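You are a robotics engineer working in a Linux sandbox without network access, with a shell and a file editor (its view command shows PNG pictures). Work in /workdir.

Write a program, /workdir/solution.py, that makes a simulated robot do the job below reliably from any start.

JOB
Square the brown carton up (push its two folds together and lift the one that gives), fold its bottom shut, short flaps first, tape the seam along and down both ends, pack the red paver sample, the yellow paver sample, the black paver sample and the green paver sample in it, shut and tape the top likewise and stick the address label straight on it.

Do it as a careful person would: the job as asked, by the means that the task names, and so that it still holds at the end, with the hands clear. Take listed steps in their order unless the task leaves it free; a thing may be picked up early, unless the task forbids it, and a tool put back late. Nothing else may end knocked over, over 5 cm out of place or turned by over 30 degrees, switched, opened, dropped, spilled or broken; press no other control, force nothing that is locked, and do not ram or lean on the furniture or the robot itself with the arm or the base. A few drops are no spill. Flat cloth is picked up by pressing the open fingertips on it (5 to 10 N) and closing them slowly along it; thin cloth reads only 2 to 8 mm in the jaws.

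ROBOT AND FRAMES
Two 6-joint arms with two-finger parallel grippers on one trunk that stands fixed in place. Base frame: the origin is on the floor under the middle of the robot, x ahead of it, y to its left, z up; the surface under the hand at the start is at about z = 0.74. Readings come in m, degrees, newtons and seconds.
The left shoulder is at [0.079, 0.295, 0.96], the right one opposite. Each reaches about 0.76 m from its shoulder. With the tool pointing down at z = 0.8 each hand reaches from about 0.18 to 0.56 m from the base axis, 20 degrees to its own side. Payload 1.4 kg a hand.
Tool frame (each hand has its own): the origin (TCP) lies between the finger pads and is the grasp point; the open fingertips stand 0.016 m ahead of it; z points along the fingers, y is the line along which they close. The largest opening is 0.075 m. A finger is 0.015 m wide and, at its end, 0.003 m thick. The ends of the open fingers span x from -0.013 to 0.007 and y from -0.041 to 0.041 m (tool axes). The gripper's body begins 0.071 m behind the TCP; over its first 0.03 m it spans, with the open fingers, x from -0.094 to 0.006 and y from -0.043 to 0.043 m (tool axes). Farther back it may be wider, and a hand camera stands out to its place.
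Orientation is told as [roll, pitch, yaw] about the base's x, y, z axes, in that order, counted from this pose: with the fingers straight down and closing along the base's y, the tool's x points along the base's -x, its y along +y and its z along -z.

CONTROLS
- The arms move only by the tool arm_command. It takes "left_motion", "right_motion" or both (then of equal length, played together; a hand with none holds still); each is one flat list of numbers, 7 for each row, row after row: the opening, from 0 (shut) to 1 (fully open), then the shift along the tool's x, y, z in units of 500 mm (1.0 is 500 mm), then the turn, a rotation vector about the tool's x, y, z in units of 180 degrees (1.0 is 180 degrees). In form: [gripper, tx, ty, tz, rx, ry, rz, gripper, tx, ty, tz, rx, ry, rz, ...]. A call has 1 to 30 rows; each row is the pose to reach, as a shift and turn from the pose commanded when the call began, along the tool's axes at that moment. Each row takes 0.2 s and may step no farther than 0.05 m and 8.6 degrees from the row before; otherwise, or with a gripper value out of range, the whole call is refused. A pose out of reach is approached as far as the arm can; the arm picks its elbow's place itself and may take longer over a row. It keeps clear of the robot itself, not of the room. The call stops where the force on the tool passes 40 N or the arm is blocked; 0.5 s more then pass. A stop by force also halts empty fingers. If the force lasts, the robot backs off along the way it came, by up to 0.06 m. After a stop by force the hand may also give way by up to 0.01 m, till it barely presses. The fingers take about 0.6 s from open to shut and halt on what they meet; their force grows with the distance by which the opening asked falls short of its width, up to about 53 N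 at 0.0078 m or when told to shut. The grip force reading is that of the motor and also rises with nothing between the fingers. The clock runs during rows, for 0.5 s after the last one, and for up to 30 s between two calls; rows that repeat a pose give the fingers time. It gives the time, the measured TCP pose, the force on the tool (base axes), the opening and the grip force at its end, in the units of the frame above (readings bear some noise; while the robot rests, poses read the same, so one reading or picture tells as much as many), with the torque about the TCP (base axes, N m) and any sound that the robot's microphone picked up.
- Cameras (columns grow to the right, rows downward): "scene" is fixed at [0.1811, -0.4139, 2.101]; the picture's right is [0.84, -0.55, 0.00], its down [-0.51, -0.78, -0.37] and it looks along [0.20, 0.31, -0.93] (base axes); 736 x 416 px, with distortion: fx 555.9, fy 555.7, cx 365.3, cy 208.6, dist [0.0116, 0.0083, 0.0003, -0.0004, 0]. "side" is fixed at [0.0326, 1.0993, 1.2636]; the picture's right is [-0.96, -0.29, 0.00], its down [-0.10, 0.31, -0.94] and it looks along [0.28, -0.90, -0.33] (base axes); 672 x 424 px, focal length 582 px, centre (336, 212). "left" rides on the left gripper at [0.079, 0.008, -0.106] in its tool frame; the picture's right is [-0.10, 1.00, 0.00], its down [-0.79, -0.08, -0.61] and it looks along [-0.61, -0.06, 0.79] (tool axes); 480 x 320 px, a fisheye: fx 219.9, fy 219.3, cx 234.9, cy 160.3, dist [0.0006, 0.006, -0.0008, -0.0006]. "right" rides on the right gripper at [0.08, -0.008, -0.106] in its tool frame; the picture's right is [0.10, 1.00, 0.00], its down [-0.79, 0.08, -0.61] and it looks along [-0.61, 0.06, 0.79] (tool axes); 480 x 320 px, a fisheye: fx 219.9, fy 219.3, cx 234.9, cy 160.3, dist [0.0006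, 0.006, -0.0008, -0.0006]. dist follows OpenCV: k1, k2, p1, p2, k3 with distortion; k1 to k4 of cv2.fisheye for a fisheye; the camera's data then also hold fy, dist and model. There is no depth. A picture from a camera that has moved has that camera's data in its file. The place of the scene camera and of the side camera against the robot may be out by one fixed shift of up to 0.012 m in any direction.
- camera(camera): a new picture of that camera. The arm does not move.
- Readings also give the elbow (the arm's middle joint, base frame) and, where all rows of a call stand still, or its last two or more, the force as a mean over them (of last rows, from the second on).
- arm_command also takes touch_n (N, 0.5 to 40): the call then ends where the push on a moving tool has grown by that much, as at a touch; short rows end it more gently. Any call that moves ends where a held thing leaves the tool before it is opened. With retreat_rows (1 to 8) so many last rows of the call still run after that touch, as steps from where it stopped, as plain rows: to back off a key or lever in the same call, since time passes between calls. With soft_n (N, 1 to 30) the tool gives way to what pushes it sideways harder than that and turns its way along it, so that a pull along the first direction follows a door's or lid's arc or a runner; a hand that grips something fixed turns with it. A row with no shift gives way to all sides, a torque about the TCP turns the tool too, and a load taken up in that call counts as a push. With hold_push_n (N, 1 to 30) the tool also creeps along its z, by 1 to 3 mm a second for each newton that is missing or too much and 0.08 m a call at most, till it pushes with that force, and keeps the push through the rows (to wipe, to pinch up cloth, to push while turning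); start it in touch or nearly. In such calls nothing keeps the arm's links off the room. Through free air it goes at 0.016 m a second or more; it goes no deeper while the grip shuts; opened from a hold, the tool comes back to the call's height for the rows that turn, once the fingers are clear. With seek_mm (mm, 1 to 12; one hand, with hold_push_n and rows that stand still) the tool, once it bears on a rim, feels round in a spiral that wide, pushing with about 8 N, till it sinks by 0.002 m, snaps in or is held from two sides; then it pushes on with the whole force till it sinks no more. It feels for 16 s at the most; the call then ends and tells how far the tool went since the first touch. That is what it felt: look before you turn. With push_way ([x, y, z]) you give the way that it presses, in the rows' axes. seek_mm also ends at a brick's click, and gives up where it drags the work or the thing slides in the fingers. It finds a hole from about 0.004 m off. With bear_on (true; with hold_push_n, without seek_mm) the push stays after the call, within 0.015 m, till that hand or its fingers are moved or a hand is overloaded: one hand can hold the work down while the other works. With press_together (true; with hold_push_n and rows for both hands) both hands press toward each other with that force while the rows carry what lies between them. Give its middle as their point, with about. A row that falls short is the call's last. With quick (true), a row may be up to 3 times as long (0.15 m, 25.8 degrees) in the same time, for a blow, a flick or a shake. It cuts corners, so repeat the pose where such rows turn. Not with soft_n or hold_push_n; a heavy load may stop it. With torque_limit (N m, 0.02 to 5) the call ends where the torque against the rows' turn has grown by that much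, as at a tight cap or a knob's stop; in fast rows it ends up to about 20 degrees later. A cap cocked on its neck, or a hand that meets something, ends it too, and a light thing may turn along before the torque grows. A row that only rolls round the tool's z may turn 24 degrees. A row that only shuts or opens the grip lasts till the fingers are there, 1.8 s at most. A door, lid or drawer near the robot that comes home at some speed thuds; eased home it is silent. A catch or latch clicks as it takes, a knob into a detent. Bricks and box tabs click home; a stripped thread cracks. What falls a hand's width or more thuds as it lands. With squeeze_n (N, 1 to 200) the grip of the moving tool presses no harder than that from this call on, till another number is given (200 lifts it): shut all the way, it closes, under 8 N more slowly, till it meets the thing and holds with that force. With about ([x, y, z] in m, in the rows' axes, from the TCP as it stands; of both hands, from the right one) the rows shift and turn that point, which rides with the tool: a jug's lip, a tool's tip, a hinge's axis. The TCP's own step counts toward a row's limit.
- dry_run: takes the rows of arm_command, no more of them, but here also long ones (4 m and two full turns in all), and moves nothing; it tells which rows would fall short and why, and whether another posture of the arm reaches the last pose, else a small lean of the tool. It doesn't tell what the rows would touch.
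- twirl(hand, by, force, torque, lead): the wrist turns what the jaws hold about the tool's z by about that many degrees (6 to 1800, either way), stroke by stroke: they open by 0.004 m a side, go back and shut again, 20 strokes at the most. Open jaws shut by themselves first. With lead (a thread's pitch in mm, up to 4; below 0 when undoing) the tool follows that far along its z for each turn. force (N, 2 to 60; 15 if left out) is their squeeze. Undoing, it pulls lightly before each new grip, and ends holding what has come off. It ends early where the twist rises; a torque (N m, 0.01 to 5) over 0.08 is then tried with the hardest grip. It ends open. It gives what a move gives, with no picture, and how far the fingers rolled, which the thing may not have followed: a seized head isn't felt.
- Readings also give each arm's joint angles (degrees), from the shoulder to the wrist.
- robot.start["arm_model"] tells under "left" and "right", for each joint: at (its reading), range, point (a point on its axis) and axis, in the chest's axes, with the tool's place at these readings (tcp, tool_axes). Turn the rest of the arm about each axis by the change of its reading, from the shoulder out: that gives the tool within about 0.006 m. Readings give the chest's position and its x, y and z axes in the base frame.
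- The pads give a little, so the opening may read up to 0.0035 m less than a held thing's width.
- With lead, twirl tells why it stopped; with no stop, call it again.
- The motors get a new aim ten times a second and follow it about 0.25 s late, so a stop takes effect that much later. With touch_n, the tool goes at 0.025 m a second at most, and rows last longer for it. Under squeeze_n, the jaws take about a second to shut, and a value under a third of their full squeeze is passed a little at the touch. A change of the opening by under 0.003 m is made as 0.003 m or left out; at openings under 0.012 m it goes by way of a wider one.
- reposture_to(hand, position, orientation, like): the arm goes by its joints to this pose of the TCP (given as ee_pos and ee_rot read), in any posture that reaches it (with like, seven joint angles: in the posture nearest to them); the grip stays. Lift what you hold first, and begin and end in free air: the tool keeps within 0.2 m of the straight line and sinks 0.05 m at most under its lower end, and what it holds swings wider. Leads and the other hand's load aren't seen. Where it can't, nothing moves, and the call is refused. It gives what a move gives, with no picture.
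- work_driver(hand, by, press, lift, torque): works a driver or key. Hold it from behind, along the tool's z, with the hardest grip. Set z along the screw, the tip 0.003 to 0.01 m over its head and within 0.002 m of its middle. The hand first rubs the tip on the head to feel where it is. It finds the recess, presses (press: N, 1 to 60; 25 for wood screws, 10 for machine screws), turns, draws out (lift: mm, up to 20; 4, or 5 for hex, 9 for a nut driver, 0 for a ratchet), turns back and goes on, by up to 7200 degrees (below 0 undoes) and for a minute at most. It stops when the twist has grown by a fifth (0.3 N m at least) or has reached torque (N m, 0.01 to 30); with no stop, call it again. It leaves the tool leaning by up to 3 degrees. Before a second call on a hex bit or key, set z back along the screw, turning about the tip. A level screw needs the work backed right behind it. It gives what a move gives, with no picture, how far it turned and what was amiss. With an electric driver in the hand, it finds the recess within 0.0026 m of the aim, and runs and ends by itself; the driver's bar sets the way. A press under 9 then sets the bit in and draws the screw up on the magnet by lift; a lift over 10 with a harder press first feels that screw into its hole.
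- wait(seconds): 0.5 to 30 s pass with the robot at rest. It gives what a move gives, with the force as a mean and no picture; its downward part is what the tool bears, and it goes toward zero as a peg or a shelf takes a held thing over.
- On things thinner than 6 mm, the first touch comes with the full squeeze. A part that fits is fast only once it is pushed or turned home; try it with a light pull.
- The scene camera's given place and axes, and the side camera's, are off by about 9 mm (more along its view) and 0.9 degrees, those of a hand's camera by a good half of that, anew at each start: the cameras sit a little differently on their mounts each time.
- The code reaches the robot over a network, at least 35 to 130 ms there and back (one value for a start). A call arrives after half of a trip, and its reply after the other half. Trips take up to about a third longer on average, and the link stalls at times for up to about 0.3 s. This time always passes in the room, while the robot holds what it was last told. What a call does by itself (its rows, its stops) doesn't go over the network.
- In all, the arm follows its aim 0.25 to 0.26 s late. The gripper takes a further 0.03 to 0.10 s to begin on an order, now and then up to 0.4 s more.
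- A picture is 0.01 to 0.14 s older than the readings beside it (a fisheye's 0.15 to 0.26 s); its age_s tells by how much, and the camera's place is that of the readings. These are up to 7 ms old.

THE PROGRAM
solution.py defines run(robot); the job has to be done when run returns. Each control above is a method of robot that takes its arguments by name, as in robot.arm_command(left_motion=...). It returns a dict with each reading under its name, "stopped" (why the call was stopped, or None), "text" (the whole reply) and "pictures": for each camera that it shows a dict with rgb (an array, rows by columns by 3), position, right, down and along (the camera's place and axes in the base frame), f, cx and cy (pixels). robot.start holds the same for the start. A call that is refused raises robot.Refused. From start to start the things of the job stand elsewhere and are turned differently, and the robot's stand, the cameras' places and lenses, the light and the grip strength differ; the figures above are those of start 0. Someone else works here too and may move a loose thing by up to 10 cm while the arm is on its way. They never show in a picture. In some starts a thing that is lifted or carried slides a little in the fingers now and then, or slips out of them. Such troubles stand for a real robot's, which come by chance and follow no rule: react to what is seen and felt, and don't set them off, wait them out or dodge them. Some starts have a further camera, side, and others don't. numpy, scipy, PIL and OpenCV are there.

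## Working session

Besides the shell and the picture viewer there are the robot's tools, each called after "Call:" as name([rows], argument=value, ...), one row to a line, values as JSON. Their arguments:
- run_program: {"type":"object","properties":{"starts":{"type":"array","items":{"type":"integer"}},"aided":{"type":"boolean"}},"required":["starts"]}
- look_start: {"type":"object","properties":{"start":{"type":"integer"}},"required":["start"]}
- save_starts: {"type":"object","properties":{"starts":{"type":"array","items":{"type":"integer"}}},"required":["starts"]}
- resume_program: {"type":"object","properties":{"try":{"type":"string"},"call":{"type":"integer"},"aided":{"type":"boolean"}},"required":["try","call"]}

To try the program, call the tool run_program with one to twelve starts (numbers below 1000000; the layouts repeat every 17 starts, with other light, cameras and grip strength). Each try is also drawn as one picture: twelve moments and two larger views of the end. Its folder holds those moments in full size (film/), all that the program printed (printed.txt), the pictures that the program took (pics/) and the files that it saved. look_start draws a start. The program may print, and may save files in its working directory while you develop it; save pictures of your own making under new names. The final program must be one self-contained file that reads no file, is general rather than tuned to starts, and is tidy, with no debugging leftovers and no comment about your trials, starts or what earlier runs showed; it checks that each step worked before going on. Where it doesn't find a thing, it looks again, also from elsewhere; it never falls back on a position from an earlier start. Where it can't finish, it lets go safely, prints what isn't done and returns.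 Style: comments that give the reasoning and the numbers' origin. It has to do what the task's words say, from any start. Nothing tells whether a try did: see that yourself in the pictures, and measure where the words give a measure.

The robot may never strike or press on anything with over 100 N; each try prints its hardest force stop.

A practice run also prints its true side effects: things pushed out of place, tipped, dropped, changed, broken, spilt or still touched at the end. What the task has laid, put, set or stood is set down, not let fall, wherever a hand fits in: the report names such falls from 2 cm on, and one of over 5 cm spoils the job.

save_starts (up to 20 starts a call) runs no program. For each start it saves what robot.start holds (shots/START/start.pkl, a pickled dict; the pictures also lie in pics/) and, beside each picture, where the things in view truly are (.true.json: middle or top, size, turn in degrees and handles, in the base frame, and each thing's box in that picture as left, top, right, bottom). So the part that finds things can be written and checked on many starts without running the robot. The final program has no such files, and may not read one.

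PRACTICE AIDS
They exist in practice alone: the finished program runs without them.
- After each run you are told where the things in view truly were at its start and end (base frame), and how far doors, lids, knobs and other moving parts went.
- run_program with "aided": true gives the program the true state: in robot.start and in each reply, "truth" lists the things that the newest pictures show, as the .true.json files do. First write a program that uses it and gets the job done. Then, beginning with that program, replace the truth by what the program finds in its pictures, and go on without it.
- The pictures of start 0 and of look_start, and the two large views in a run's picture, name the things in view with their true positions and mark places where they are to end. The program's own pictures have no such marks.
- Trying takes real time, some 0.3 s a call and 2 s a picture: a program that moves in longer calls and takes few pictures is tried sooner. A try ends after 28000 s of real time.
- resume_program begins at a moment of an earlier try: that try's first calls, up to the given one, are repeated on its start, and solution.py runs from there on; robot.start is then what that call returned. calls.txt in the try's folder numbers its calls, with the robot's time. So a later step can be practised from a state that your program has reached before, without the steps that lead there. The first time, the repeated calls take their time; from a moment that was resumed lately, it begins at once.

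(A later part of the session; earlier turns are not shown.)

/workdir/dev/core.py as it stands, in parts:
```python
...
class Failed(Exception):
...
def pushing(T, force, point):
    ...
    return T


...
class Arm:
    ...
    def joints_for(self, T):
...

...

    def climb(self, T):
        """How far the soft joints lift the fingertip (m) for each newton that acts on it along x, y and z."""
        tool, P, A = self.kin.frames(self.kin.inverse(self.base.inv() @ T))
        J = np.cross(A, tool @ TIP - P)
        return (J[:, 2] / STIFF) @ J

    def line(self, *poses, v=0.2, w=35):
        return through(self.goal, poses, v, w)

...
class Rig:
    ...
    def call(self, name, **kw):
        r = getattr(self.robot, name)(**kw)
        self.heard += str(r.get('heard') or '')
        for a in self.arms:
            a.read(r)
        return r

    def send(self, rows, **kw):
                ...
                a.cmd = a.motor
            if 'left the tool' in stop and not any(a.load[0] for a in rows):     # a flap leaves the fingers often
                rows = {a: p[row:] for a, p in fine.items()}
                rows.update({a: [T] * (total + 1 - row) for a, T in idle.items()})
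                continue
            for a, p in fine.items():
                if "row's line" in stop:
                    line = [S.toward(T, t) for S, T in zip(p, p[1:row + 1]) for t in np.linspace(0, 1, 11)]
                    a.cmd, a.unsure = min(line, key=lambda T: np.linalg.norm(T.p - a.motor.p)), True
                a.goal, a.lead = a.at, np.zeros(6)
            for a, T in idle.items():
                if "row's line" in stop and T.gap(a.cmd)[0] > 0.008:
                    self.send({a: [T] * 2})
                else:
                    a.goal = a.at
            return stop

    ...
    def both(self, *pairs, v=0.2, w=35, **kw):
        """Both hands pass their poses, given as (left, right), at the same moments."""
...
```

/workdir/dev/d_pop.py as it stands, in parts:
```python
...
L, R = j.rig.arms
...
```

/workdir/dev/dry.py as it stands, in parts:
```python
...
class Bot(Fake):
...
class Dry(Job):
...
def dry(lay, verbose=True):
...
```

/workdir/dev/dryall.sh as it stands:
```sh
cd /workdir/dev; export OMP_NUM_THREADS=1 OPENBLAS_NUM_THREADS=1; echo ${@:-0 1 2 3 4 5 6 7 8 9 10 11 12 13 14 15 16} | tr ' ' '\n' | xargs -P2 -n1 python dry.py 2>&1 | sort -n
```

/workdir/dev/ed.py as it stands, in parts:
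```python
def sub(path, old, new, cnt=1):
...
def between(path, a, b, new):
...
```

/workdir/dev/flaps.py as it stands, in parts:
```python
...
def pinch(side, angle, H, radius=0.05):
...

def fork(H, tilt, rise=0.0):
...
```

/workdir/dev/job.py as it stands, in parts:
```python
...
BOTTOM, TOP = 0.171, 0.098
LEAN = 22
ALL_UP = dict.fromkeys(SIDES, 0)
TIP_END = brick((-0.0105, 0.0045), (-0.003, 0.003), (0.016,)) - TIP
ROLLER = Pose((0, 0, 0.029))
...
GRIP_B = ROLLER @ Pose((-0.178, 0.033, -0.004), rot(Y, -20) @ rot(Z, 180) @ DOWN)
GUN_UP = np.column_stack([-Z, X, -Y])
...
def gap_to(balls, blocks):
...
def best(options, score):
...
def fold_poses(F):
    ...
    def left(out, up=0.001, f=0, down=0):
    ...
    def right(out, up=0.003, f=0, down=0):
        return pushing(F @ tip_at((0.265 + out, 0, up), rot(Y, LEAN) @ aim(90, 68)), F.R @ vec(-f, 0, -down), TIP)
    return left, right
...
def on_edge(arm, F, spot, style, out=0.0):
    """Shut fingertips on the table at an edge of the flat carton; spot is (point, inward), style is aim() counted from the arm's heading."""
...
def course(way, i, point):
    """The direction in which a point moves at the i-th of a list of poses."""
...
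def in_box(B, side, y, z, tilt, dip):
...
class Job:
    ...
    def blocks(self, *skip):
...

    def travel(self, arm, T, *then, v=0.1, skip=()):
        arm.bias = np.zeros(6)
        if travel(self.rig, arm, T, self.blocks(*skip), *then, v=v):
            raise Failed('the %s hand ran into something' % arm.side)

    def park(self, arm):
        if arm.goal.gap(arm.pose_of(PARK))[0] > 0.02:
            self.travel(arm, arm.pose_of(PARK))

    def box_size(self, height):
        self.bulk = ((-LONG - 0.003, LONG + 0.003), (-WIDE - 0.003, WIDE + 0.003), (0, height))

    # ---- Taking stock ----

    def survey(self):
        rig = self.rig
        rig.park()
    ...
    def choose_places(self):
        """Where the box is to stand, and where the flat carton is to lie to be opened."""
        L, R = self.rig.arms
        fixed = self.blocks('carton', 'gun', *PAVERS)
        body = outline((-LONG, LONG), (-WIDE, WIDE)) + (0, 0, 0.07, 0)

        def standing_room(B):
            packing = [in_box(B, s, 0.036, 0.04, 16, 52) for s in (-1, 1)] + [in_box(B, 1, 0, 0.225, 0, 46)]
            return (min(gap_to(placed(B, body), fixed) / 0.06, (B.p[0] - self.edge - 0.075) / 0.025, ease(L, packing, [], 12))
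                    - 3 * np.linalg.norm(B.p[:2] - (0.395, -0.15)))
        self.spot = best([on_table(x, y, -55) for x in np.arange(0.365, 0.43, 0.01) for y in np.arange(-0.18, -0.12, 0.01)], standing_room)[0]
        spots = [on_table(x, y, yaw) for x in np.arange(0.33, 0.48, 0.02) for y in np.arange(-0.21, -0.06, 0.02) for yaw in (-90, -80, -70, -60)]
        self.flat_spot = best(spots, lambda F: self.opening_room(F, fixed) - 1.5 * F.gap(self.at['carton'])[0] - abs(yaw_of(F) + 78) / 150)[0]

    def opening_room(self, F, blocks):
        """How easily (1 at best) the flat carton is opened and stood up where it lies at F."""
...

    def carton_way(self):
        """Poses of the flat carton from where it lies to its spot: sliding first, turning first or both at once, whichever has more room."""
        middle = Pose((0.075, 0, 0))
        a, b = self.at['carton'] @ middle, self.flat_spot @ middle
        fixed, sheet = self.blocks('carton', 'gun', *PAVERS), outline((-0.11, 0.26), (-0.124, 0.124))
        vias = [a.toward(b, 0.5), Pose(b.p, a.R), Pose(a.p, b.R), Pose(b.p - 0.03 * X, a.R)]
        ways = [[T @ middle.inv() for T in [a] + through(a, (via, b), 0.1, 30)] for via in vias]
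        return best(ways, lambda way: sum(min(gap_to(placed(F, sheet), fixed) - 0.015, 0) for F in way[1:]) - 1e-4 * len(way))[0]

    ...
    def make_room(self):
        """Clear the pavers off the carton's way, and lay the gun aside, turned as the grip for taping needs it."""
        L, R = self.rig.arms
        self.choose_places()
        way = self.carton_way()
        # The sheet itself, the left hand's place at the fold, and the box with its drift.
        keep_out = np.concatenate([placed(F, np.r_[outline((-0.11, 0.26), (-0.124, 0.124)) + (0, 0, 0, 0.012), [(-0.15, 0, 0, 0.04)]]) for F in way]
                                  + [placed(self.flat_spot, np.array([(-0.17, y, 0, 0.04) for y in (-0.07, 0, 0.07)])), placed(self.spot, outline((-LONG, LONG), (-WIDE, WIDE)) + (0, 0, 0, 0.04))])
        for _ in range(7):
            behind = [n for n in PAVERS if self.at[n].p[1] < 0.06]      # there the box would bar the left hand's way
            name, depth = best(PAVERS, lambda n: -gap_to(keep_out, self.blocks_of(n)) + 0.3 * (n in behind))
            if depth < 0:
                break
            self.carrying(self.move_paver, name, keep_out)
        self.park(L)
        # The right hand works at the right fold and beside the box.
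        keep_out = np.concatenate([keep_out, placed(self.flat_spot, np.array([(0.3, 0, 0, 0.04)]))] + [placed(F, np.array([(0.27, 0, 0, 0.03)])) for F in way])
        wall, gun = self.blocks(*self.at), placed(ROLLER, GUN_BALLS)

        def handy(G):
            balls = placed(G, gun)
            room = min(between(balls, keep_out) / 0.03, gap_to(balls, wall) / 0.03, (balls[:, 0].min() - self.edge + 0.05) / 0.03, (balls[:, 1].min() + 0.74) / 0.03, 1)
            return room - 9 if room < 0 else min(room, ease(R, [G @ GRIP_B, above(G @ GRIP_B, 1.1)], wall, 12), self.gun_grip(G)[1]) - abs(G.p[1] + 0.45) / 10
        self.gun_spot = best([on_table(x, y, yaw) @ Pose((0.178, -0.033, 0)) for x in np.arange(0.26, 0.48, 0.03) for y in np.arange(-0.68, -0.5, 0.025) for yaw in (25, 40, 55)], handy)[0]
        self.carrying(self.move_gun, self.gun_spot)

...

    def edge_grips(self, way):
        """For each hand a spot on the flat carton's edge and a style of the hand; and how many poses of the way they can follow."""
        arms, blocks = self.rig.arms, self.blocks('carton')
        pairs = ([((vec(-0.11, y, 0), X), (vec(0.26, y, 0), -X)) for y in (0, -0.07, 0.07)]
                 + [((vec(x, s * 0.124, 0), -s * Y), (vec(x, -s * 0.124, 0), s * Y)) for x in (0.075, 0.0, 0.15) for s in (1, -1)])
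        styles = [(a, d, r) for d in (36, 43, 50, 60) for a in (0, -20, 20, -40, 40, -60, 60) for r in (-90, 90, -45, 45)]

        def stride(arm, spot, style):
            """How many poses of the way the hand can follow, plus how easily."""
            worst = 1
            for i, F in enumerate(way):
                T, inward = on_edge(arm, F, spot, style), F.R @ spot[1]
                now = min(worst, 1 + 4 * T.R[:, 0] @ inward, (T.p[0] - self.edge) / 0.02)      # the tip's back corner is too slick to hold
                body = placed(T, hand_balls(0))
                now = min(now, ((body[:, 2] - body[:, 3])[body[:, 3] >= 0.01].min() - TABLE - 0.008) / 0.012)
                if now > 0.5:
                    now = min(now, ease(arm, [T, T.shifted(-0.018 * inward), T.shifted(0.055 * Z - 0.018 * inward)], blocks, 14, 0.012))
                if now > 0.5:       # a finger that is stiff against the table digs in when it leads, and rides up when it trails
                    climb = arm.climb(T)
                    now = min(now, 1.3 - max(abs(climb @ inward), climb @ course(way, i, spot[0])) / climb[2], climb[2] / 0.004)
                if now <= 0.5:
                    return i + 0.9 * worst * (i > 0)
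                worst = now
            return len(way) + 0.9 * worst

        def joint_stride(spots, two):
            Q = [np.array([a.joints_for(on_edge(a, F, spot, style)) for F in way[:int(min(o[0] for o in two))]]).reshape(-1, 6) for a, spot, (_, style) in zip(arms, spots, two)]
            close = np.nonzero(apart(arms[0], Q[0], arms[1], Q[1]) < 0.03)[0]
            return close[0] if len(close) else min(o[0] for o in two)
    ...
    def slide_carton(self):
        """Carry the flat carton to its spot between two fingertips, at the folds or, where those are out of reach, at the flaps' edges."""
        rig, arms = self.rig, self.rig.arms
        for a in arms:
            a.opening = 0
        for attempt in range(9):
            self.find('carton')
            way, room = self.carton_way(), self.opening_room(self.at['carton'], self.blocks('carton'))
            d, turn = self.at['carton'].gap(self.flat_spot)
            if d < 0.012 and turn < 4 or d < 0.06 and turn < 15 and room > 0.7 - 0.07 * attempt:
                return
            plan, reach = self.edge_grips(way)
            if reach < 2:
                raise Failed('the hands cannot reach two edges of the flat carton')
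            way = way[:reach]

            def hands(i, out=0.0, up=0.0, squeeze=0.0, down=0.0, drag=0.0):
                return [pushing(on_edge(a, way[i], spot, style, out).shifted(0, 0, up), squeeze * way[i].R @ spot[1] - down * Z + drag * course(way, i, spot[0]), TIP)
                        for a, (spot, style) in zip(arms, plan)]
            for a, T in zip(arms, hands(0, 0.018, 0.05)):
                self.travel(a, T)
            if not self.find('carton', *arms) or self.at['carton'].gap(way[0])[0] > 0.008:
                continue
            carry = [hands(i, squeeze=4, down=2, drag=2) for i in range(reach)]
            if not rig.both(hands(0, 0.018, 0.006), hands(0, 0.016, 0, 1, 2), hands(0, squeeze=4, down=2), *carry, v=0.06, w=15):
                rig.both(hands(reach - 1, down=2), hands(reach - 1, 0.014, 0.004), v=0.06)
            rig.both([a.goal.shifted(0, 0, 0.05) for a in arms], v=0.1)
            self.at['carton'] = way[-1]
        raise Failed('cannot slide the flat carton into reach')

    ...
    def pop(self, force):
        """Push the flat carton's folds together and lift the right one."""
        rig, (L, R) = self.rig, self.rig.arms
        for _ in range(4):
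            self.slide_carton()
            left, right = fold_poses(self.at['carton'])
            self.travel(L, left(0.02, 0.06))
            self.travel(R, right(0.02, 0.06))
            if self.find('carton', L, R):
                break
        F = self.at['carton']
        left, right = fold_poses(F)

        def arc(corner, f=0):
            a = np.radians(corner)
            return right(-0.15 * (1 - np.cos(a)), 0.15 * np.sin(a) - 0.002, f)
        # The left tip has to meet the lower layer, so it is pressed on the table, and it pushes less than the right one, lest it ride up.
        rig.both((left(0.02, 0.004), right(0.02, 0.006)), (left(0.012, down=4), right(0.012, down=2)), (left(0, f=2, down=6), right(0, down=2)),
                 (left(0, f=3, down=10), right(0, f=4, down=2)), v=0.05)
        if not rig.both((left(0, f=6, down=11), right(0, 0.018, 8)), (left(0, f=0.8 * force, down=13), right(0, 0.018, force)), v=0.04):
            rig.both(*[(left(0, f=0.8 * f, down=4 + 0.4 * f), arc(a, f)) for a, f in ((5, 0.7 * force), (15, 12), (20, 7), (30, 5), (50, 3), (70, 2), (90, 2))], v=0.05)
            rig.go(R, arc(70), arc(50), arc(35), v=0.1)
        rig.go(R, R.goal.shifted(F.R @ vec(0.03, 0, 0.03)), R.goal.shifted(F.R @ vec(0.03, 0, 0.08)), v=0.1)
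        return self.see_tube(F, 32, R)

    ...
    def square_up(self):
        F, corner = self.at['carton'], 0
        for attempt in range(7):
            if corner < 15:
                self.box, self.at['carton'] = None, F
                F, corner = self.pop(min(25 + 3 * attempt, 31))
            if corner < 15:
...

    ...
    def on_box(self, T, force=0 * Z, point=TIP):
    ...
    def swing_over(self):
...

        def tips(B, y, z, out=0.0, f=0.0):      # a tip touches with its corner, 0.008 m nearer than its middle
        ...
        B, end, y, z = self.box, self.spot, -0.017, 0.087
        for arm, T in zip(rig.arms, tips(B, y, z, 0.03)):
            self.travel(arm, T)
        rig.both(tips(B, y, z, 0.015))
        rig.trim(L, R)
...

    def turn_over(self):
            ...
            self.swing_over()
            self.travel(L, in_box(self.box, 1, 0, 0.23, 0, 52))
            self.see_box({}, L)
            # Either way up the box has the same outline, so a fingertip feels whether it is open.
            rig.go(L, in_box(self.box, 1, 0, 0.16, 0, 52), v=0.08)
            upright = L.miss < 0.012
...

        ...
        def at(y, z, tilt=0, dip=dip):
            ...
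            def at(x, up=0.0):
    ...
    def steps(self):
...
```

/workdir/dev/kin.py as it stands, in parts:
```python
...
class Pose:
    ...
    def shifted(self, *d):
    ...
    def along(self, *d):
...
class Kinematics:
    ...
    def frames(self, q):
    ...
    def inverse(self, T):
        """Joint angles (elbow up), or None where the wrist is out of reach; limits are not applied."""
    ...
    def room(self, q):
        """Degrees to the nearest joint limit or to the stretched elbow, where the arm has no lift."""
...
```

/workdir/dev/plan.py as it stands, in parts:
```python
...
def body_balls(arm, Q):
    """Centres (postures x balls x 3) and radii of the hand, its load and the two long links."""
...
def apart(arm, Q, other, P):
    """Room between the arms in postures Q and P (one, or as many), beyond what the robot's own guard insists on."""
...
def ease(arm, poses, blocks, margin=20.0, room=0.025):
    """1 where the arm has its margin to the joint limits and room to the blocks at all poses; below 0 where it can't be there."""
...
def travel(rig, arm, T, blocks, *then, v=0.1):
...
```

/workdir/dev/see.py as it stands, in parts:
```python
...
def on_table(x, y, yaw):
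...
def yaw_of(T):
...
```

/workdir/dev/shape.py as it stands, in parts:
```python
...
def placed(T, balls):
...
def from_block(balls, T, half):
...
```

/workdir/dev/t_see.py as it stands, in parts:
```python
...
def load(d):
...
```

```bash
cd /workdir/dev; cat ed.py; cat > e1.py <<'EOF'
from ed import *
sub(J, "LEAN = 22\n", "")
sub(J, "rot(Y, LEAN) @ aim(90, 68)", "aim(90, 68)")
sub(J, "in_box(self.box, 1, 0, 0.23, 0, 52)", "in_box(self.box, 1, 0, 0.225, 0, 46)", 2)
sub(J, "rig.go(L, in_box(self.box, 1, 0, 0.16, 0, 52), v=0.08)", "rig.go(L, in_box(self.box, 1, 0, 0.155, 0, 50), v=0.08)")
between(J, "        # The left tip has to meet the lower layer", "        rig.go(R, R.goal.shifted(F.R @ vec(0.03, 0, 0.03))", """        # The robot calls an arm blocked that is 0.145 m behind its command, which limits what the soft right arm can push.
        force = min(force, 0.15 / np.linalg.norm(R.give(right(0)) @ F.R[:, 0]))
        # The left tip has to meet the lower layer, so it is pressed on the table, and it pushes less than the right one, lest it ride up.
        rig.both((left(0.02, 0.004), right(0.02, 0.006)), (left(0.012, down=4), right(0.012, down=2)), (left(0, f=2, down=6), right(0, down=2)),
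                 (left(0, f=3, down=10), right(0, f=4, down=2)), v=0.05)
        if not rig.both((left(0, f=6, down=11), right(0, 0.018, 8)), *[(left(0, f=0.85 * force, down=13), right(0, up, force)) for up in (0.018, 0.034)], v=0.04):
            rig.both(*[(left(0, f=0.8 * f, down=4 + 0.4 * f), arc(a, f)) for a, f in ((15, 15), (20, 9), (30, 5), (50, 3), (70, 2), (90, 2))], v=0.05)
            rig.go(R, arc(70), arc(50), arc(35), v=0.1)
""")
sub(J, "self.pop(min(25 + 3 * attempt, 31))", "self.pop(min(24 + 2 * attempt, 30))")
between(C, "    def climb(self, T):", "    def line(self", '''    def give(self, T):
        """Compliance matrix (m / N) of the soft joints at the fingertip."""
        tool, P, A = self.kin.frames(self.kin.inverse(self.base.inv() @ T))
        J = np.cross(A, tool @ TIP - P)
        return J.T / STIFF @ J

''')
sub(J, "climb = arm.climb(T)", "climb = arm.give(T)[2]")
sub(C, """            for a in self.arms:
                a.cmd = a.motor
            if 'left the tool'""", """            for a in self.arms:
                a.cmd, a.unsure = a.motor, True
            if 'left the tool'""")
sub(C, """a.cmd, a.unsure = min(line, key=lambda T: np.linalg.norm(T.p - a.motor.p)), True""", """a.cmd = min(line, key=lambda T: np.linalg.norm(T.p - a.motor.p))""")
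between(J, "            def hands(i, out=0.0", "            for a, T in zip(arms, hands(0, 0.018, 0.05)):", """            def hands(i, out=0.0, up=0.0, squeeze=0.0, down=0.0, drag=0.0):
                poses = []
                for a, (spot, style) in zip(arms, plan):
                    T = on_edge(a, way[i], spot, style, out).shifted(0, 0, up)
                    force, climb = squeeze * way[i].R @ spot[1] + drag * course(way, i, spot[0]), a.give(T)[2]
                    poses.append(pushing(T, force - (down + max(climb @ force / climb[2] - 1, 0)) * Z, TIP))      # lest a tip that meets nothing lift off
                return poses
""")
EOF
python e1.py; cat d_pop.py; bash dryall.sh
```

```text
def sub(path, old, new, cnt=1):
    s = open(path).read()
    assert s.count(old) >= 1, (path, old[:70])
    open(path, 'w').write(s.replace(old, new) if cnt == 0 else s.replace(old, new, cnt))
def between(path, a, b, new):
    s = open(path).read(); i = s.index(a); j = s.index(b, i)
    open(path, 'w').write(s[:i] + new + s[j:])
J, SEE, C, FL, PL, SH = ('/workdir/dev/%s.py' % n for n in ('job', 'see', 'core', 'flaps', 'plan', 'shape'))
from job import *
import pickle
_, j = pickle.load(open('/workdir/runs/075_start52/ck_02.pkl','rb'))
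L, R = j.rig.arms
np.set_printoptions(precision=1, suppress=True, linewidth=200)
for name, F in [('52 bad', (0.446,-0.162,-70)), ('52 bad11', (0.452,-0.168,-70)), ('67 bad', (0.426,-0.227,-70)), ('60 ok', (0.449,-0.099,-69)), ('51 ok', (0.456,-0.196,-79)), ('64 ok', (0.442,-0.097,-72)), ('56', (0.46,-0.1,-81)), ('57', (0.47,-0.149,-83))]:
    F = on_table(*F); left, right = fold_poses(F)
    T = right(0, 0.018, 25); q = R.joints_for(T); dq = -np.degrees(R.load_torque(q, T.bears) / STIFF)
    A, B = R.kin.forward(q), R.kin.forward(q + dq)
    print(name, q, dq, (A.gap(B)[0]*1000).round(), A.gap(B)[1].round())
0 (0.39 -0.14 -55) (0.45 -0.17 -80) (0.54 -0.54 40) t 707 cpu 35 puts 5 nudges 0 slides 5 fold_long_flaps:702fix=1 fold_long_flaps:705fix=1 take:278fix=0 fold_long_flaps:700fix=1 fold_long_flaps:701fix=1 fold_long_flaps:715fix=9 fold_long_flaps:736fix=2 tape:789fix=0 tape:791fix=0 tape:795fix=2 
1 (0.39 -0.14 -55) (0.45 -0.19 -70) (0.53 -0.58 25) t 674 cpu 28 puts 4 nudges 0 slides 5 fold_long_flaps:702fix=1 fold_long_flaps:705fix=1 take:270fix=6 fold_long_flaps:700fix=1 fold_long_flaps:701fix=1 fold_long_flaps:715fix=9 fold_long_flaps:736fix=2 tape:789fix=0 tape:791fix=0 tape:795fix=2 
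2 (0.39 -0.14 -55) (0.45 -0.17 -80) (0.54 -0.54 40) t 740 cpu 29 puts 6 nudges 2 slides 5 fold_long_flaps:702fix=1 fold_long_flaps:705fix=1 pack:868l=8 nudge:355fix=0 take:270fix=6 fold_long_flaps:700fix=1 fold_long_flaps:701fix=1 fold_long_flaps:715fix=9 fold_long_flaps:736fix=2 tape:789fix=0 tape:791fix=0 tape:795fix=2 
3 (0.39 -0.14 -55) (0.45 -0.19 -80) (0.50 -0.58 25) t 55 cpu 15 puts 1 nudges 0 slides 10  FAILED square the carton up ['square_up:566', 'pop:519', 'slide_carton:484']: the hands cannot reach two edges of the flat carton
4 (0.39 -0.14 -55) (0.45 -0.09 -70) (0.42 -0.45 55) t 717 cpu 33 puts 6 nudges 0 slides 5 fold_long_flaps:702fix=1 fold_long_flaps:705fix=1 fold_long_flaps:700fix=1 fold_long_flaps:701fix=1 fold_long_flaps:715fix=9 fold_long_flaps:736fix=2 tape:789fix=0 tape:791fix=0 tape:795fix=2 
5 (0.39 -0.14 -55) (0.45 -0.11 -80) (0.42 -0.45 55) t 728 cpu 38 puts 7 nudges 0 slides 5 put:297fix=-10 put:295fix=-16 put:299fix=-20 make_room:409fix=3 fold_long_flaps:702fix=1 fold_long_flaps:705fix=1 take:270fix=8 take:273fix=8 take:278fix=8 take:263fix=9 pack:863l=9 pack:868l=8 fold_long_flaps:700fix=1 fold_long_flaps:701fix=1 fold_long_flaps:715fix=9 fold_long_flaps:736fix=2 tape:789fix=0 tape:791fix=0 tape:795fix=2 
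6 (0.42 -0.13 -55) (0.47 -0.15 -80) (0.54 -0.54 40) t 675 cpu 27 puts 4 nudges 0 slides 5 turn_over:831l=8 turn_over:836l=8 pack:859l=8 pack:868l=8 tape:791fix=6 tape:795fix=5 
7 (0.39 -0.14 -55) (0.45 -0.13 -80) (0.48 -0.52 40) t 728 cpu 34 puts 7 nudges 0 slides 5 fold_long_flaps:702fix=1 fold_long_flaps:705fix=1 take:267fix=7 take:270fix=5 take:273fix=9 take:278fix=7 pack:863l=9 pack:868l=8 fold_long_flaps:700fix=1 fold_long_flaps:701fix=1 fold_long_flaps:715fix=9 fold_long_flaps:736fix=2 tape:789fix=0 tape:791fix=0 tape:795fix=2 
8 (0.41 -0.13 -55) (0.47 -0.09 -80) (0.57 -0.45 55) t 744 cpu 34 puts 7 nudges 2 slides 5 pack:863l=8 pack:868l=5 nudge:355l=8 tape:789fix=4 tape:791fix=1 tape:795fix=3 
9 (0.39 -0.14 -55) (0.45 -0.09 -70) (0.42 -0.45 55) t 698 cpu 31 puts 5 nudges 0 slides 5 slide_carton:499l=9 slide_carton:500l=9 fold_long_flaps:702fix=1 fold_long_flaps:705fix=1 take:270fix=6 pack:863l=9 pack:868l=8 fold_long_flaps:700fix=1 fold_long_flaps:701fix=1 fold_long_flaps:715fix=9 fold_long_flaps:736fix=2 tape:789fix=0 tape:791fix=0 tape:795fix=2 
10 (0.39 -0.14 -55) (0.43 -0.21 -70) (0.44 -0.61 25) t 716 cpu 33 puts 5 nudges 0 slides 10 fold_long_flaps:702fix=1 fold_long_flaps:705fix=1 take:270fix=5 fold_long_flaps:700fix=1 fold_long_flaps:701fix=1 fold_long_flaps:715fix=9 fold_long_flaps:736fix=2 tape:789fix=0 tape:791fix=0 tape:795fix=2 
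11 (0.39 -0.14 -55) (0.47 -0.13 -80) (0.45 -0.48 55) t 676 cpu 28 puts 4 nudges 0 slides 5 fold_long_flaps:702fix=1 fold_long_flaps:705fix=1 pack:868l=8 pack:863l=9 fold_long_flaps:700fix=1 fold_long_flaps:701fix=1 fold_long_flaps:715fix=9 fold_long_flaps:736fix=2 tape:789fix=0 tape:791fix=0 tape:795fix=2 
12 (0.42 -0.13 -55) (0.47 -0.09 -80) (0.57 -0.45 55) t 715 cpu 32 puts 6 nudges 0 slides 5 turn_over:831l=8 turn_over:836l=8 pack:859l=8 pack:868l=8 tape:791fix=6 tape:795fix=5 
13 (0.39 -0.14 -55) (0.45 -0.09 -70) (0.42 -0.45 55) t 738 cpu 41 puts 7 nudges 0 slides 5 slide_carton:499l=9 slide_carton:500l=9 fold_long_flaps:702fix=1 fold_long_flaps:705fix=1 pack:868l=8 fold_long_flaps:700fix=1 fold_long_flaps:701fix=1 fold_long_flaps:715fix=9 fold_long_flaps:736fix=2 tape:789fix=0 tape:791fix=0 tape:795fix=2 
14 (0.41 -0.13 -55) (0.47 -0.19 -80) (0.59 -0.61 25) t 747 cpu 33 puts 6 nudges 4 slides 5 tape:789fix=4 tape:791fix=1 tape:795fix=3 
15 (0.39 -0.14 -55) (0.43 -0.21 -70) (0.47 -0.61 25) t 770 cpu 52 puts 7 nudges 0 slides 10 take:270fix=7 slide_carton:495gap=-15 fold_long_flaps:702fix=1 fold_long_flaps:705fix=1 pack:868l=8 fold_long_flaps:700fix=1 fold_long_flaps:701fix=1 fold_long_flaps:715fix=9 fold_long_flaps:736fix=2 tape:789fix=0 tape:791fix=0 tape:795fix=2 label:896l=9 
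16 (0.39 -0.14 -55) (0.43 -0.21 -70) (0.53 -0.61 25) t 754 cpu 43 puts 7 nudges 0 slides 5 fold_long_flaps:702fix=1 fold_long_flaps:705fix=1 pack:868l=8 fold_long_flaps:700fix=1 fold_long_flaps:701fix=1 fold_long_flaps:715fix=9 fold_long_flaps:736fix=2 tape:789fix=0 tape:791fix=0 tape:795fix=2 
```

```bash
cd /workdir; ls runs/075_start60 | head -50; ls runs/075_start60/film; sed -n '700,705p;736p;789,795p' dev/job.py
```

```text
calls.txt
ck_01.key
ck_01.pkl
ck_02.key
ck_02.pkl
ck_03.key
ck_03.pkl
ck_04.key
ck_04.pkl
ck_05.key
ck_05.pkl
ck_06.key
ck_06.pkl
ck_07.key
ck_07.pkl
ck_08.key
ck_08.pkl
ck_09.key
ck_09.pkl
ck_crash.pkl
film
film.png
log.txt
p004__scene.pk
p004__scene.png
p006__left.pk
p006__left.png
p007__right.pk
p007__right.png
p009__left.pk
p009__left.png
p010__right.pk
p010__right.png
p012__left.pk
p012__left.png
p013__right.pk
p013__right.png
p015__left.pk
p015__left.png
p016__right.pk
p016__right.png
p018__left.pk
p018__left.png
p019__right.pk
p019__right.png
p021__left.pk
p021__left.png
p022__right.pk
p022__right.png
p024__left.pk
00_0s.png
01_49s.png
02_95s.png
03_126s.png
04_170s.png
05_239s.png
06_309s.png
07_392s.png
08_423s.png
09_443s.png
10_488s.png
11_513s.png
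        rig.go(L, P(fork(H, 0, 0.10)), P(fork(H, 0, 0.055)), v=0.08)
        rig.grip(L, 0.17)
        rig.go(L, P(fork(H, 0, 0.02), -2 * Z), P(fork(H, 0), -5 * Z), v=0.05)
        if L.miss > 0.02:
            raise Failed('the left short flap does not go down')
        rig.go(L, P(fork(H, 25), -6 * Z), P(fork(H, 48), -7 * Z), w=15)
        rig.go(L, *[far(a, f=3) for a in (10, 30, 50, 70)], w=18)
        laid += [lay(gun(-0.124, -0.016, 45, 2), gun(-0.122, -0.016, 45, 6), gun(-0.122, -0.04, 46, 6, -0.3))]
        rig.heard = ''
        rig.go(R, gun(-0.135, -0.04, 46), v=0.05)
        if H == BOTTOM:
            rig.go(L, self.on_box(steady), self.on_box(steady.shifted(0, 0.05, 0.03)), v=0.1)
            self.park(L)
        rig.go(R, gun(-0.22, -0.03, 40), v=0.05)
```

View /workdir/start0/pics/000_side.png

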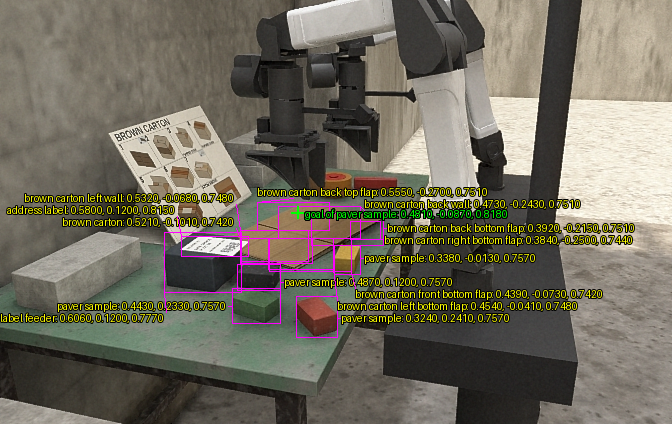

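```bash
cd /workdir/dev; cat > d_plat.py <<'EOF'
from dry import *
bot = Bot(pickle.load(open('/workdir/shots/9/start.pkl', 'rb'))); j = Dry(bot); L, R = j.rig.arms
for x, y in ((0.39, -0.14), (0.41, -0.14), (0.40, -0.16)):
  j.box = on_table(x, y, -55)
  for a, T in ((L, j.on_box(fork(BOTTOM, 48))), (L, j.on_box(fork(TOP, 48))), (L, j.on_box(pinch('far', 70, TOP))), (R, j.on_box(Pose((-0.22, 0, TOP - 0.03), rot(Y, -40) @ GUN_UP) @ ROLLER.inv() @ GRIP_B))):
    C, r = body_balls(a, a.joints_for(T)); d = from_block(np.c_[C[0], r], *PLATFORM); i = d.argmin()
    print(x, y, a.side, i, len(r), C[0, i].round(3), r[i], d[i].round(3), a.joints_for(T).round())
EOF
python d_plat.py; grep -n "PLATFORM" *.py | head; cat an_base.py
```

```text
0.39 -0.14 left 25 40 [0.205 0.004 0.918] 0.02 0.02 [ 47.  19. 125. -26.  56.  37.]
0.39 -0.14 left 25 40 [0.206 0.004 0.845] 0.02 0.016 [ 47.  33. 128. -42.  56.  37.]
0.39 -0.14 left 24 40 [ 0.219 -0.099  0.913] 0.042 0.009 [ 68.  45. 110. -37. 148. -51.]
0.39 -0.14 right 25 40 [0.121 0.02  0.938] 0.02 0.018 [ 89.  19. 114.  -8. 153.  -9.]
0.41 -0.14 left 25 40 [0.226 0.004 0.918] 0.02 0.038 [ 45.  22. 122. -24.  54.  36.]
0.41 -0.14 left 25 40 [0.226 0.004 0.845] 0.02 0.036 [ 45.  34. 125. -39.  54.  36.]
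0.41 -0.14 left 39 40 [ 0.212 -0.039  0.947] 0.042 0.02 [ 66.  46. 108. -38. 146. -53.]
0.41 -0.14 right 25 40 [0.141 0.02  0.938] 0.02 0.018 [ 86.  19. 115. -12. 151. -13.]
0.4 -0.16 left 25 40 [ 0.215 -0.016  0.918] 0.02 0.029 [ 48.  23. 120. -24.  57.  37.]
0.4 -0.16 left 25 40 [ 0.216 -0.016  0.845] 0.02 0.026 [ 48.  35. 123. -40.  57.  37.]
0.4 -0.16 left 39 40 [ 0.204 -0.059  0.949] 0.042 0.018 [ 68.  48. 103. -33. 148. -51.]
0.4 -0.16 right 25 40 [0.131 0.    0.938] 0.02 0.018 [ 88.  15. 120. -12. 152. -11.]
an_body.py:14:            if "robot's body" in l and s == 'left': print(q, 'P3', P[3], 'P4', P[4], 'cam', T @ vec(0.083, 0, -0.112), 'plat', clearance(A[s], [q], [PLATFORM], floor=False))
an_m.py:13:            m = min(K.margin(T) for T in Ts); c = min(from_block(arm_balls(K, T, 0.01), *PLATFORM).min() for T in Ts)
an_x.py:22:                ab=arm_balls(K,B@T,0); pc=min(pc,from_block(ab,*PLATFORM).min())
d_fork.py:9:        out.append(int(1000 * min(clearance(R, [R.joints_for(B @ T)], [PLATFORM])[0] for T in P for B in boxes)))
d_plat.py:6:    C, r = body_balls(a, a.joints_for(T)); d = from_block(np.c_[C[0], r], *PLATFORM); i = d.argmin()
dry.py:43:            fixed = j.blocks('box', 'carton', 'gun', *PAVERS, *['label'] * (f.f_code.co_name == 'label')) + [PLATFORM]
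plan.py:3:PLATFORM = (Pose((0.02, 0, 0.70)), vec(0.15, 0.6, 0.20))
plan.py:41:    return min(joints, 1.0, clearance(arm, Q, blocks + [PLATFORM], floor=False).min() / room) if joints > 0 else joints
plan.py:81:    for q in route(arm, T, blocks + [PLATFORM], rig.other(arm)):
s8.py:5:bl=j.blocks()+[PLATFORM]
from t_see import *
for d in sorted(glob.glob('/workdir/runs/061_*')):
    sc,shots,tr,rig=load(d)
    G=search([sc],'card',FLAT,range(-150,30,5)); T,_,q=fit([sc],'card',lambda:FLAT,G)
    t=[t for t in tr if t['name']=='brown carton'][0]; e=(T.p-t['centre'])[:2]*1000
    b=[(a.base@a.kin.base-a.kin.base)*1000 for a in rig.arms]
    hs=[]
    for s,k,name,parts in ((shots[0],'red','paver sample',PAVER),(shots[1],'card','brown carton',FLAT)):
        G=search([sc],k,parts,range(-150,30,5)); S0=fit([sc],k,lambda:parts,G)[0]
        H=fit(s,k,lambda:parts,S0)[0]; hs+=[(H.p-S0.p)[:2]*1000]
    print(d[-2:],'err',e,'bases',*b,'=> true',b[0][:2]-e,b[1][:2]-e,'hand-scene',*hs, 'off',rig.left.offset,rig.right.offset)
```

```bash
cd /workdir/dev; sed -i 's/(0.395, -0.15)))/(0.41, -0.15)))/; s/np.arange(0.365, 0.43, 0.01)/np.arange(0.38, 0.435, 0.01)/' job.py; cat > d_slide.py <<'EOF'
from dry import *
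import job
f = lambda T: '(%.3f %.3f %.0f)' % (*T.p[:2], yaw_of(T))
eg = Job.edge_grips
def spy(j, way):
    plan, reach = eg(j, way)
    print('way', [f(F) for F in way], 'reach', reach, [(s[0][:2].round(2).tolist(), st) for s, st in plan], 'edge', j.edge, 'wall', j.wall, 'feeder', f(j.at['label']))
    return plan, reach
Dry.edge_grips = spy
Dry.steps = lambda j: Job.steps(j)[:3]
for l in sys.argv[1:]: dry(int(l))
EOF
python d_slide.py 3 15 10
```

```text
way ['(0.377 -0.113 -6)', '(0.375 -0.131 -6)', '(0.372 -0.149 -6)', '(0.370 -0.167 -6)', '(0.368 -0.185 -6)', '(0.365 -0.202 -6)', '(0.363 -0.220 -6)', '(0.361 -0.238 -6)', '(0.358 -0.256 -6)', '(0.362 -0.249 -12)', '(0.366 -0.241 -17)', '(0.371 -0.234 -23)', '(0.377 -0.228 -29)', '(0.383 -0.221 -34)', '(0.390 -0.215 -40)', '(0.397 -0.210 -46)', '(0.405 -0.205 -52)', '(0.413 -0.201 -57)', '(0.422 -0.197 -63)', '(0.431 -0.194 -69)', '(0.440 -0.192 -74)', '(0.450 -0.190 -80)'] reach 16 [([0.08, 0.12], (20, 36, -90)), ([0.08, -0.12], (20, 43, 45))] edge 0.16800000000000004 wall 0.6480000000000005 feeder (0.532 0.138 -24)
way ['(0.397 -0.210 -46)', '(0.403 -0.205 -52)', '(0.409 -0.201 -57)', '(0.415 -0.197 -63)', '(0.422 -0.194 -69)', '(0.429 -0.192 -74)', '(0.436 -0.190 -80)', '(0.450 -0.190 -80)'] reach 3 [([0.08, 0.12], (20, 36, -90)), ([0.08, -0.12], (40, 43, 90))] edge 0.16800000000000004 wall 0.6480000000000005 feeder (0.532 0.138 -24)
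way ['(0.409 -0.201 -57)', '(0.392 -0.201 -57)', '(0.406 -0.197 -63)', '(0.421 -0.194 -69)', '(0.435 -0.192 -74)', '(0.450 -0.190 -80)'] reach 6 [([-0.11, 0.07], (20, 36, -90)), ([0.26, 0.07], (0, 36, 90))] edge 0.16800000000000004 wall 0.6480000000000005 feeder (0.532 0.138 -24)
3 (0.39 -0.14 -55) (0.45 -0.19 -80) (0.50 -0.58 25) t 141 cpu 26 puts 2 nudges 0 slides 15 slide_carton:495l=9 
way ['(0.391 -0.217 -10)', '(0.381 -0.230 -10)', '(0.371 -0.242 -10)', '(0.362 -0.255 -10)', '(0.352 -0.267 -10)', '(0.357 -0.260 -16)', '(0.362 -0.252 -22)', '(0.368 -0.245 -28)', '(0.375 -0.239 -34)', '(0.383 -0.232 -40)', '(0.392 -0.227 -46)', '(0.400 -0.221 -52)', '(0.410 -0.217 -58)', '(0.420 -0.213 -64)', '(0.430 -0.210 -70)'] reach 12 [([0.08, 0.12], (20, 36, -90)), ([0.08, -0.12], (20, 50, 90))] edge 0.21 wall 0.68 feeder (0.555 0.025 24)
way ['(0.400 -0.221 -52)', '(0.408 -0.218 -56)', '(0.415 -0.215 -61)', '(0.422 -0.212 -66)', '(0.430 -0.210 -70)'] reach 5 [([0.0, -0.12], (-20, 43, 45)), ([0.0, 0.12], (60, 43, 45))] edge 0.21 wall 0.68 feeder (0.555 0.025 24)
15 (0.39 -0.14 -55) (0.43 -0.21 -70) (0.47 -0.61 25) t 161 cpu 28 puts 3 nudges 0 slides 10 take:270fix=7 slide_carton:495gap=-15 
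way ['(0.345 -0.130 -76)', '(0.358 -0.146 -76)', '(0.370 -0.161 -76)', '(0.383 -0.177 -76)', '(0.395 -0.192 -76)', '(0.408 -0.208 -76)', '(0.419 -0.209 -73)', '(0.430 -0.210 -70)'] reach 4 [([0.0, -0.12], (-60, 43, -45)), ([0.0, 0.12], (60, 43, 45))] edge 0.18000000000000005 wall 0.6560000000000005 feeder (0.533 0.087 3)
way ['(0.383 -0.177 -76)', '(0.394 -0.185 -74)', '(0.406 -0.193 -73)', '(0.418 -0.202 -71)', '(0.430 -0.210 -70)'] reach 5 [([-0.11, 0.0], (-20, 36, 90)), ([0.26, 0.0], (-60, 36, -90))] edge 0.18000000000000005 wall 0.6560000000000005 feeder (0.533 0.087 3)
10 (0.39 -0.14 -55) (0.43 -0.21 -70) (0.44 -0.61 25) t 105 cpu 9 puts 1 nudges 0 slides 10  
```

```bash
cd /workdir/dev; cat > e1.py <<'EOF'
from ed import *
sub(J, "ease(L, packing, [], 12))", "ease(L, packing, [], 8))")
between(J, "    def travel(self, arm, T", "    def park(self, arm)", '''    def travel(self, arm, T, *then, v=0.1, skip=()):
        for _ in range(3):
            arm.bias = np.zeros(6)
            if not travel(self.rig, arm, T, self.blocks(*skip), *then, v=v):
                return
            self.rig.go(arm, arm.goal.along(0, 0, -0.025).shifted(0, 0, 0.025), v=0.1)
        raise Failed('the %s hand runs into something' % arm.side)

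    def place_hands(self, left, right):
        L, R = self.rig.arms
        if apart(L, L.joints_for(left), R, R.q) < 0.02:
            self.park(R)
        self.travel(L, left)
        self.travel(R, right)

''')
sub(J, """            for a, T in zip(arms, hands(0, 0.018, 0.05)):
                self.travel(a, T)
""", """            self.place_hands(*hands(0, 0.018, 0.05))
""")
sub(J, """            self.travel(L, left(0.02, 0.06))
            self.travel(R, right(0.02, 0.06))
""", """            self.place_hands(left(0.02, 0.06), right(0.02, 0.06))
""")
sub(J, """        for arm, T in zip(rig.arms, tips(B, y, z, 0.03)):
            self.travel(arm, T)
""", """        self.place_hands(*tips(B, y, z, 0.03))
""")
sub(J, '''    def carton_way(self):
        """Poses of the flat carton from where it lies to its spot: sliding first, turning first or both at once, whichever has more room."""''',
'''    def carton_ways(self):
        """Poses of the flat carton from where it lies to its spot: sliding first, turning first or both at once, the roomiest way first."""''')
sub(J, "return best(ways, lambda way: sum(min(gap_to(placed(F, sheet), fixed) - 0.015, 0) for F in way[1:]) - 1e-4 * len(way))[0]",
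 "return sorted(ways, key=lambda way: sum(max(0.015 - gap_to(placed(F, sheet), fixed), 0) for F in way[1:]) + 1e-4 * len(way))")
sub(J, "way = self.carton_way()\n        # The sheet", "way = self.carton_ways()[0]\n        # The sheet")
between(J, "            way, room = self.carton_way(), self.opening_room", "            way = way[:reach]", """            room = self.opening_room(self.at['carton'], self.blocks('carton'))
            d, turn = self.at['carton'].gap(self.flat_spot)
            if d < 0.012 and turn < 4 or d < 0.06 and turn < 15 and room > 0.7 - 0.07 * attempt:
                return
            for need, way in product((0.5, 0.25), self.carton_ways()):
                plan, reach = self.edge_grips(way, need)
                if reach >= min(3, len(way)):
                    break
            else:
                if room > 0.2:
                    return
                raise Failed('the hands cannot reach two edges of the flat carton')
""")
sub(J, "def edge_grips(self, way):", "def edge_grips(self, way, need):")
sub(J, "if now > 0.5:", "if now > need:", 0)
sub(J, "if now <= 0.5:", "if now <= need:")
sub(J, "Q[1]) < 0.03)[0]", "Q[1]) < 0.06 * need)[0]")
EOF
python e1.py; sed -i 's/def spy(j, way):/def spy(j, way, need):/; s/eg(j, way)/eg(j, way, need)/' d_slide.py; bash dryall.sh | cut -c1-330
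```

```text
0 (0.40 -0.14 -55) (0.45 -0.17 -80) (0.54 -0.54 40) t 708 cpu 33 puts 5 nudges 0 slides 3 turn_over:843l=9 turn_over:848l=9 pack:871l=9 pack:880l=9 take:288fix=0 tape:802fix=2 tape:804fix=0 tape:808fix=2 
1 (0.40 -0.14 -55) (0.45 -0.19 -70) (0.53 -0.58 25) t 676 cpu 28 puts 4 nudges 0 slides 3 turn_over:843l=9 turn_over:848l=9 pack:871l=9 pack:880l=9 take:280fix=6 tape:802fix=2 tape:804fix=0 tape:808fix=2 
2 (0.40 -0.14 -55) (0.45 -0.17 -80) (0.54 -0.54 40) t 742 cpu 29 puts 6 nudges 2 slides 3 turn_over:843l=9 turn_over:848l=9 pack:871l=9 pack:880l=-1 pack:875l=3 take:273l=9 pack:877l=9 nudge:365fix=0 take:280fix=6 tape:802fix=2 tape:804fix=0 tape:808fix=2 
3 (0.40 -0.14 -55) (0.45 -0.19 -80) (0.50 -0.58 25) t 754 cpu 47 puts 6 nudges 0 slides 9 place_hands:196l=9 turn_over:843l=9 turn_over:848l=9 pack:871l=9 pack:880l=9 tape:802fix=2 tape:804fix=0 tape:808fix=2 
4 (0.40 -0.14 -55) (0.45 -0.09 -70) (0.42 -0.45 55) t 719 cpu 31 puts 6 nudges 0 slides 3 turn_over:843l=9 turn_over:848l=9 pack:871l=9 pack:875l=4 pack:880l=5 tape:802fix=2 tape:804fix=0 tape:808fix=2 
5 (0.40 -0.14 -55) (0.45 -0.11 -80) (0.42 -0.45 55) t 729 cpu 36 puts 7 nudges 0 slides 3 put:307fix=-10 put:305fix=-16 put:309fix=-20 make_room:419fix=3 turn_over:843l=9 turn_over:848l=9 pack:871l=9 pack:875l=2 pack:880l=0 take:280fix=8 take:283fix=8 take:288fix=8 take:273fix=9 pack:877l=9 tape:802fix=2 tape:804fix=0 tape:808fi
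6 (0.41 -0.13 -55) (0.47 -0.15 -80) (0.54 -0.54 40) t 676 cpu 24 puts 4 nudges 0 slides 3 tape:802fix=8 tape:804fix=3 tape:808fix=3 
7 (0.40 -0.14 -55) (0.45 -0.13 -80) (0.48 -0.52 40) t 729 cpu 31 puts 7 nudges 0 slides 3 turn_over:843l=9 turn_over:848l=9 pack:871l=9 pack:880l=0 take:277fix=7 take:280fix=5 take:283fix=9 take:288fix=7 pack:875l=3 pack:877l=9 tape:802fix=2 tape:804fix=0 tape:808fix=2 
8 (0.41 -0.13 -55) (0.47 -0.09 -80) (0.57 -0.45 55) t 744 cpu 30 puts 7 nudges 2 slides 3 pack:875l=5 pack:880l=2 nudge:365l=8 tape:802fix=8 tape:804fix=3 tape:808fix=3 
9 (0.40 -0.14 -55) (0.45 -0.09 -70) (0.42 -0.45 55) t 698 cpu 29 puts 5 nudges 0 slides 3 slide_carton:513l=9 slide_carton:514l=9 turn_over:843l=9 turn_over:848l=9 pack:871l=9 pack:875l=3 pack:880l=0 take:280fix=6 pack:877l=9 tape:802fix=2 tape:804fix=0 tape:808fix=2 
10 (0.40 -0.14 -55) (0.43 -0.21 -70) (0.44 -0.61 25) t 717 cpu 30 puts 5 nudges 0 slides 6 turn_over:843l=9 turn_over:848l=9 pack:871l=9 pack:875l=4 pack:880l=5 take:280fix=5 tape:802fix=2 tape:804fix=0 tape:808fix=2 
11 (0.40 -0.14 -55) (0.47 -0.13 -80) (0.45 -0.48 55) t 677 cpu 28 puts 4 nudges 0 slides 3 turn_over:843l=9 turn_over:848l=9 pack:871l=9 pack:875l=1 pack:880l=-1 pack:877l=7 tape:802fix=2 tape:804fix=0 tape:808fix=2 
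12 (0.42 -0.13 -55) (0.47 -0.09 -80) (0.57 -0.45 55) t 715 cpu 31 puts 6 nudges 0 slides 3 turn_over:843l=6 turn_over:846l=8 turn_over:848l=6 take:273l=9 pack:871l=6 pack:873l=9 pack:875l=9 pack:880l=6 tape:808fix=8 
13 (0.40 -0.14 -55) (0.45 -0.09 -70) (0.42 -0.45 55) t 738 cpu 38 puts 7 nudges 0 slides 3 slide_carton:513l=9 slide_carton:514l=9 turn_over:843l=9 turn_over:848l=9 pack:871l=9 pack:875l=4 pack:880l=0 tape:802fix=2 tape:804fix=0 tape:808fix=2 
14 (0.41 -0.13 -55) (0.47 -0.19 -80) (0.59 -0.61 25) t 747 cpu 33 puts 6 nudges 4 slides 3 tape:802fix=8 tape:804fix=3 tape:808fix=3 
15 (0.40 -0.14 -55) (0.43 -0.21 -70) (0.47 -0.61 25) t 773 cpu 46 puts 7 nudges 0 slides 6 take:280fix=7 turn_over:843l=9 turn_over:848l=9 pack:871l=9 pack:875l=4 pack:880l=0 tape:802fix=2 tape:804fix=0 tape:808fix=2 label:908l=9 
16 (0.40 -0.14 -55) (0.43 -0.21 -70) (0.53 -0.61 25) t 755 cpu 39 puts 7 nudges 0 slides 3 turn_over:843l=9 turn_over:848l=9 pack:871l=9 pack:880l=-1 pack:875l=3 tape:802fix=2 tape:804fix=0 tape:808fix=2 
```

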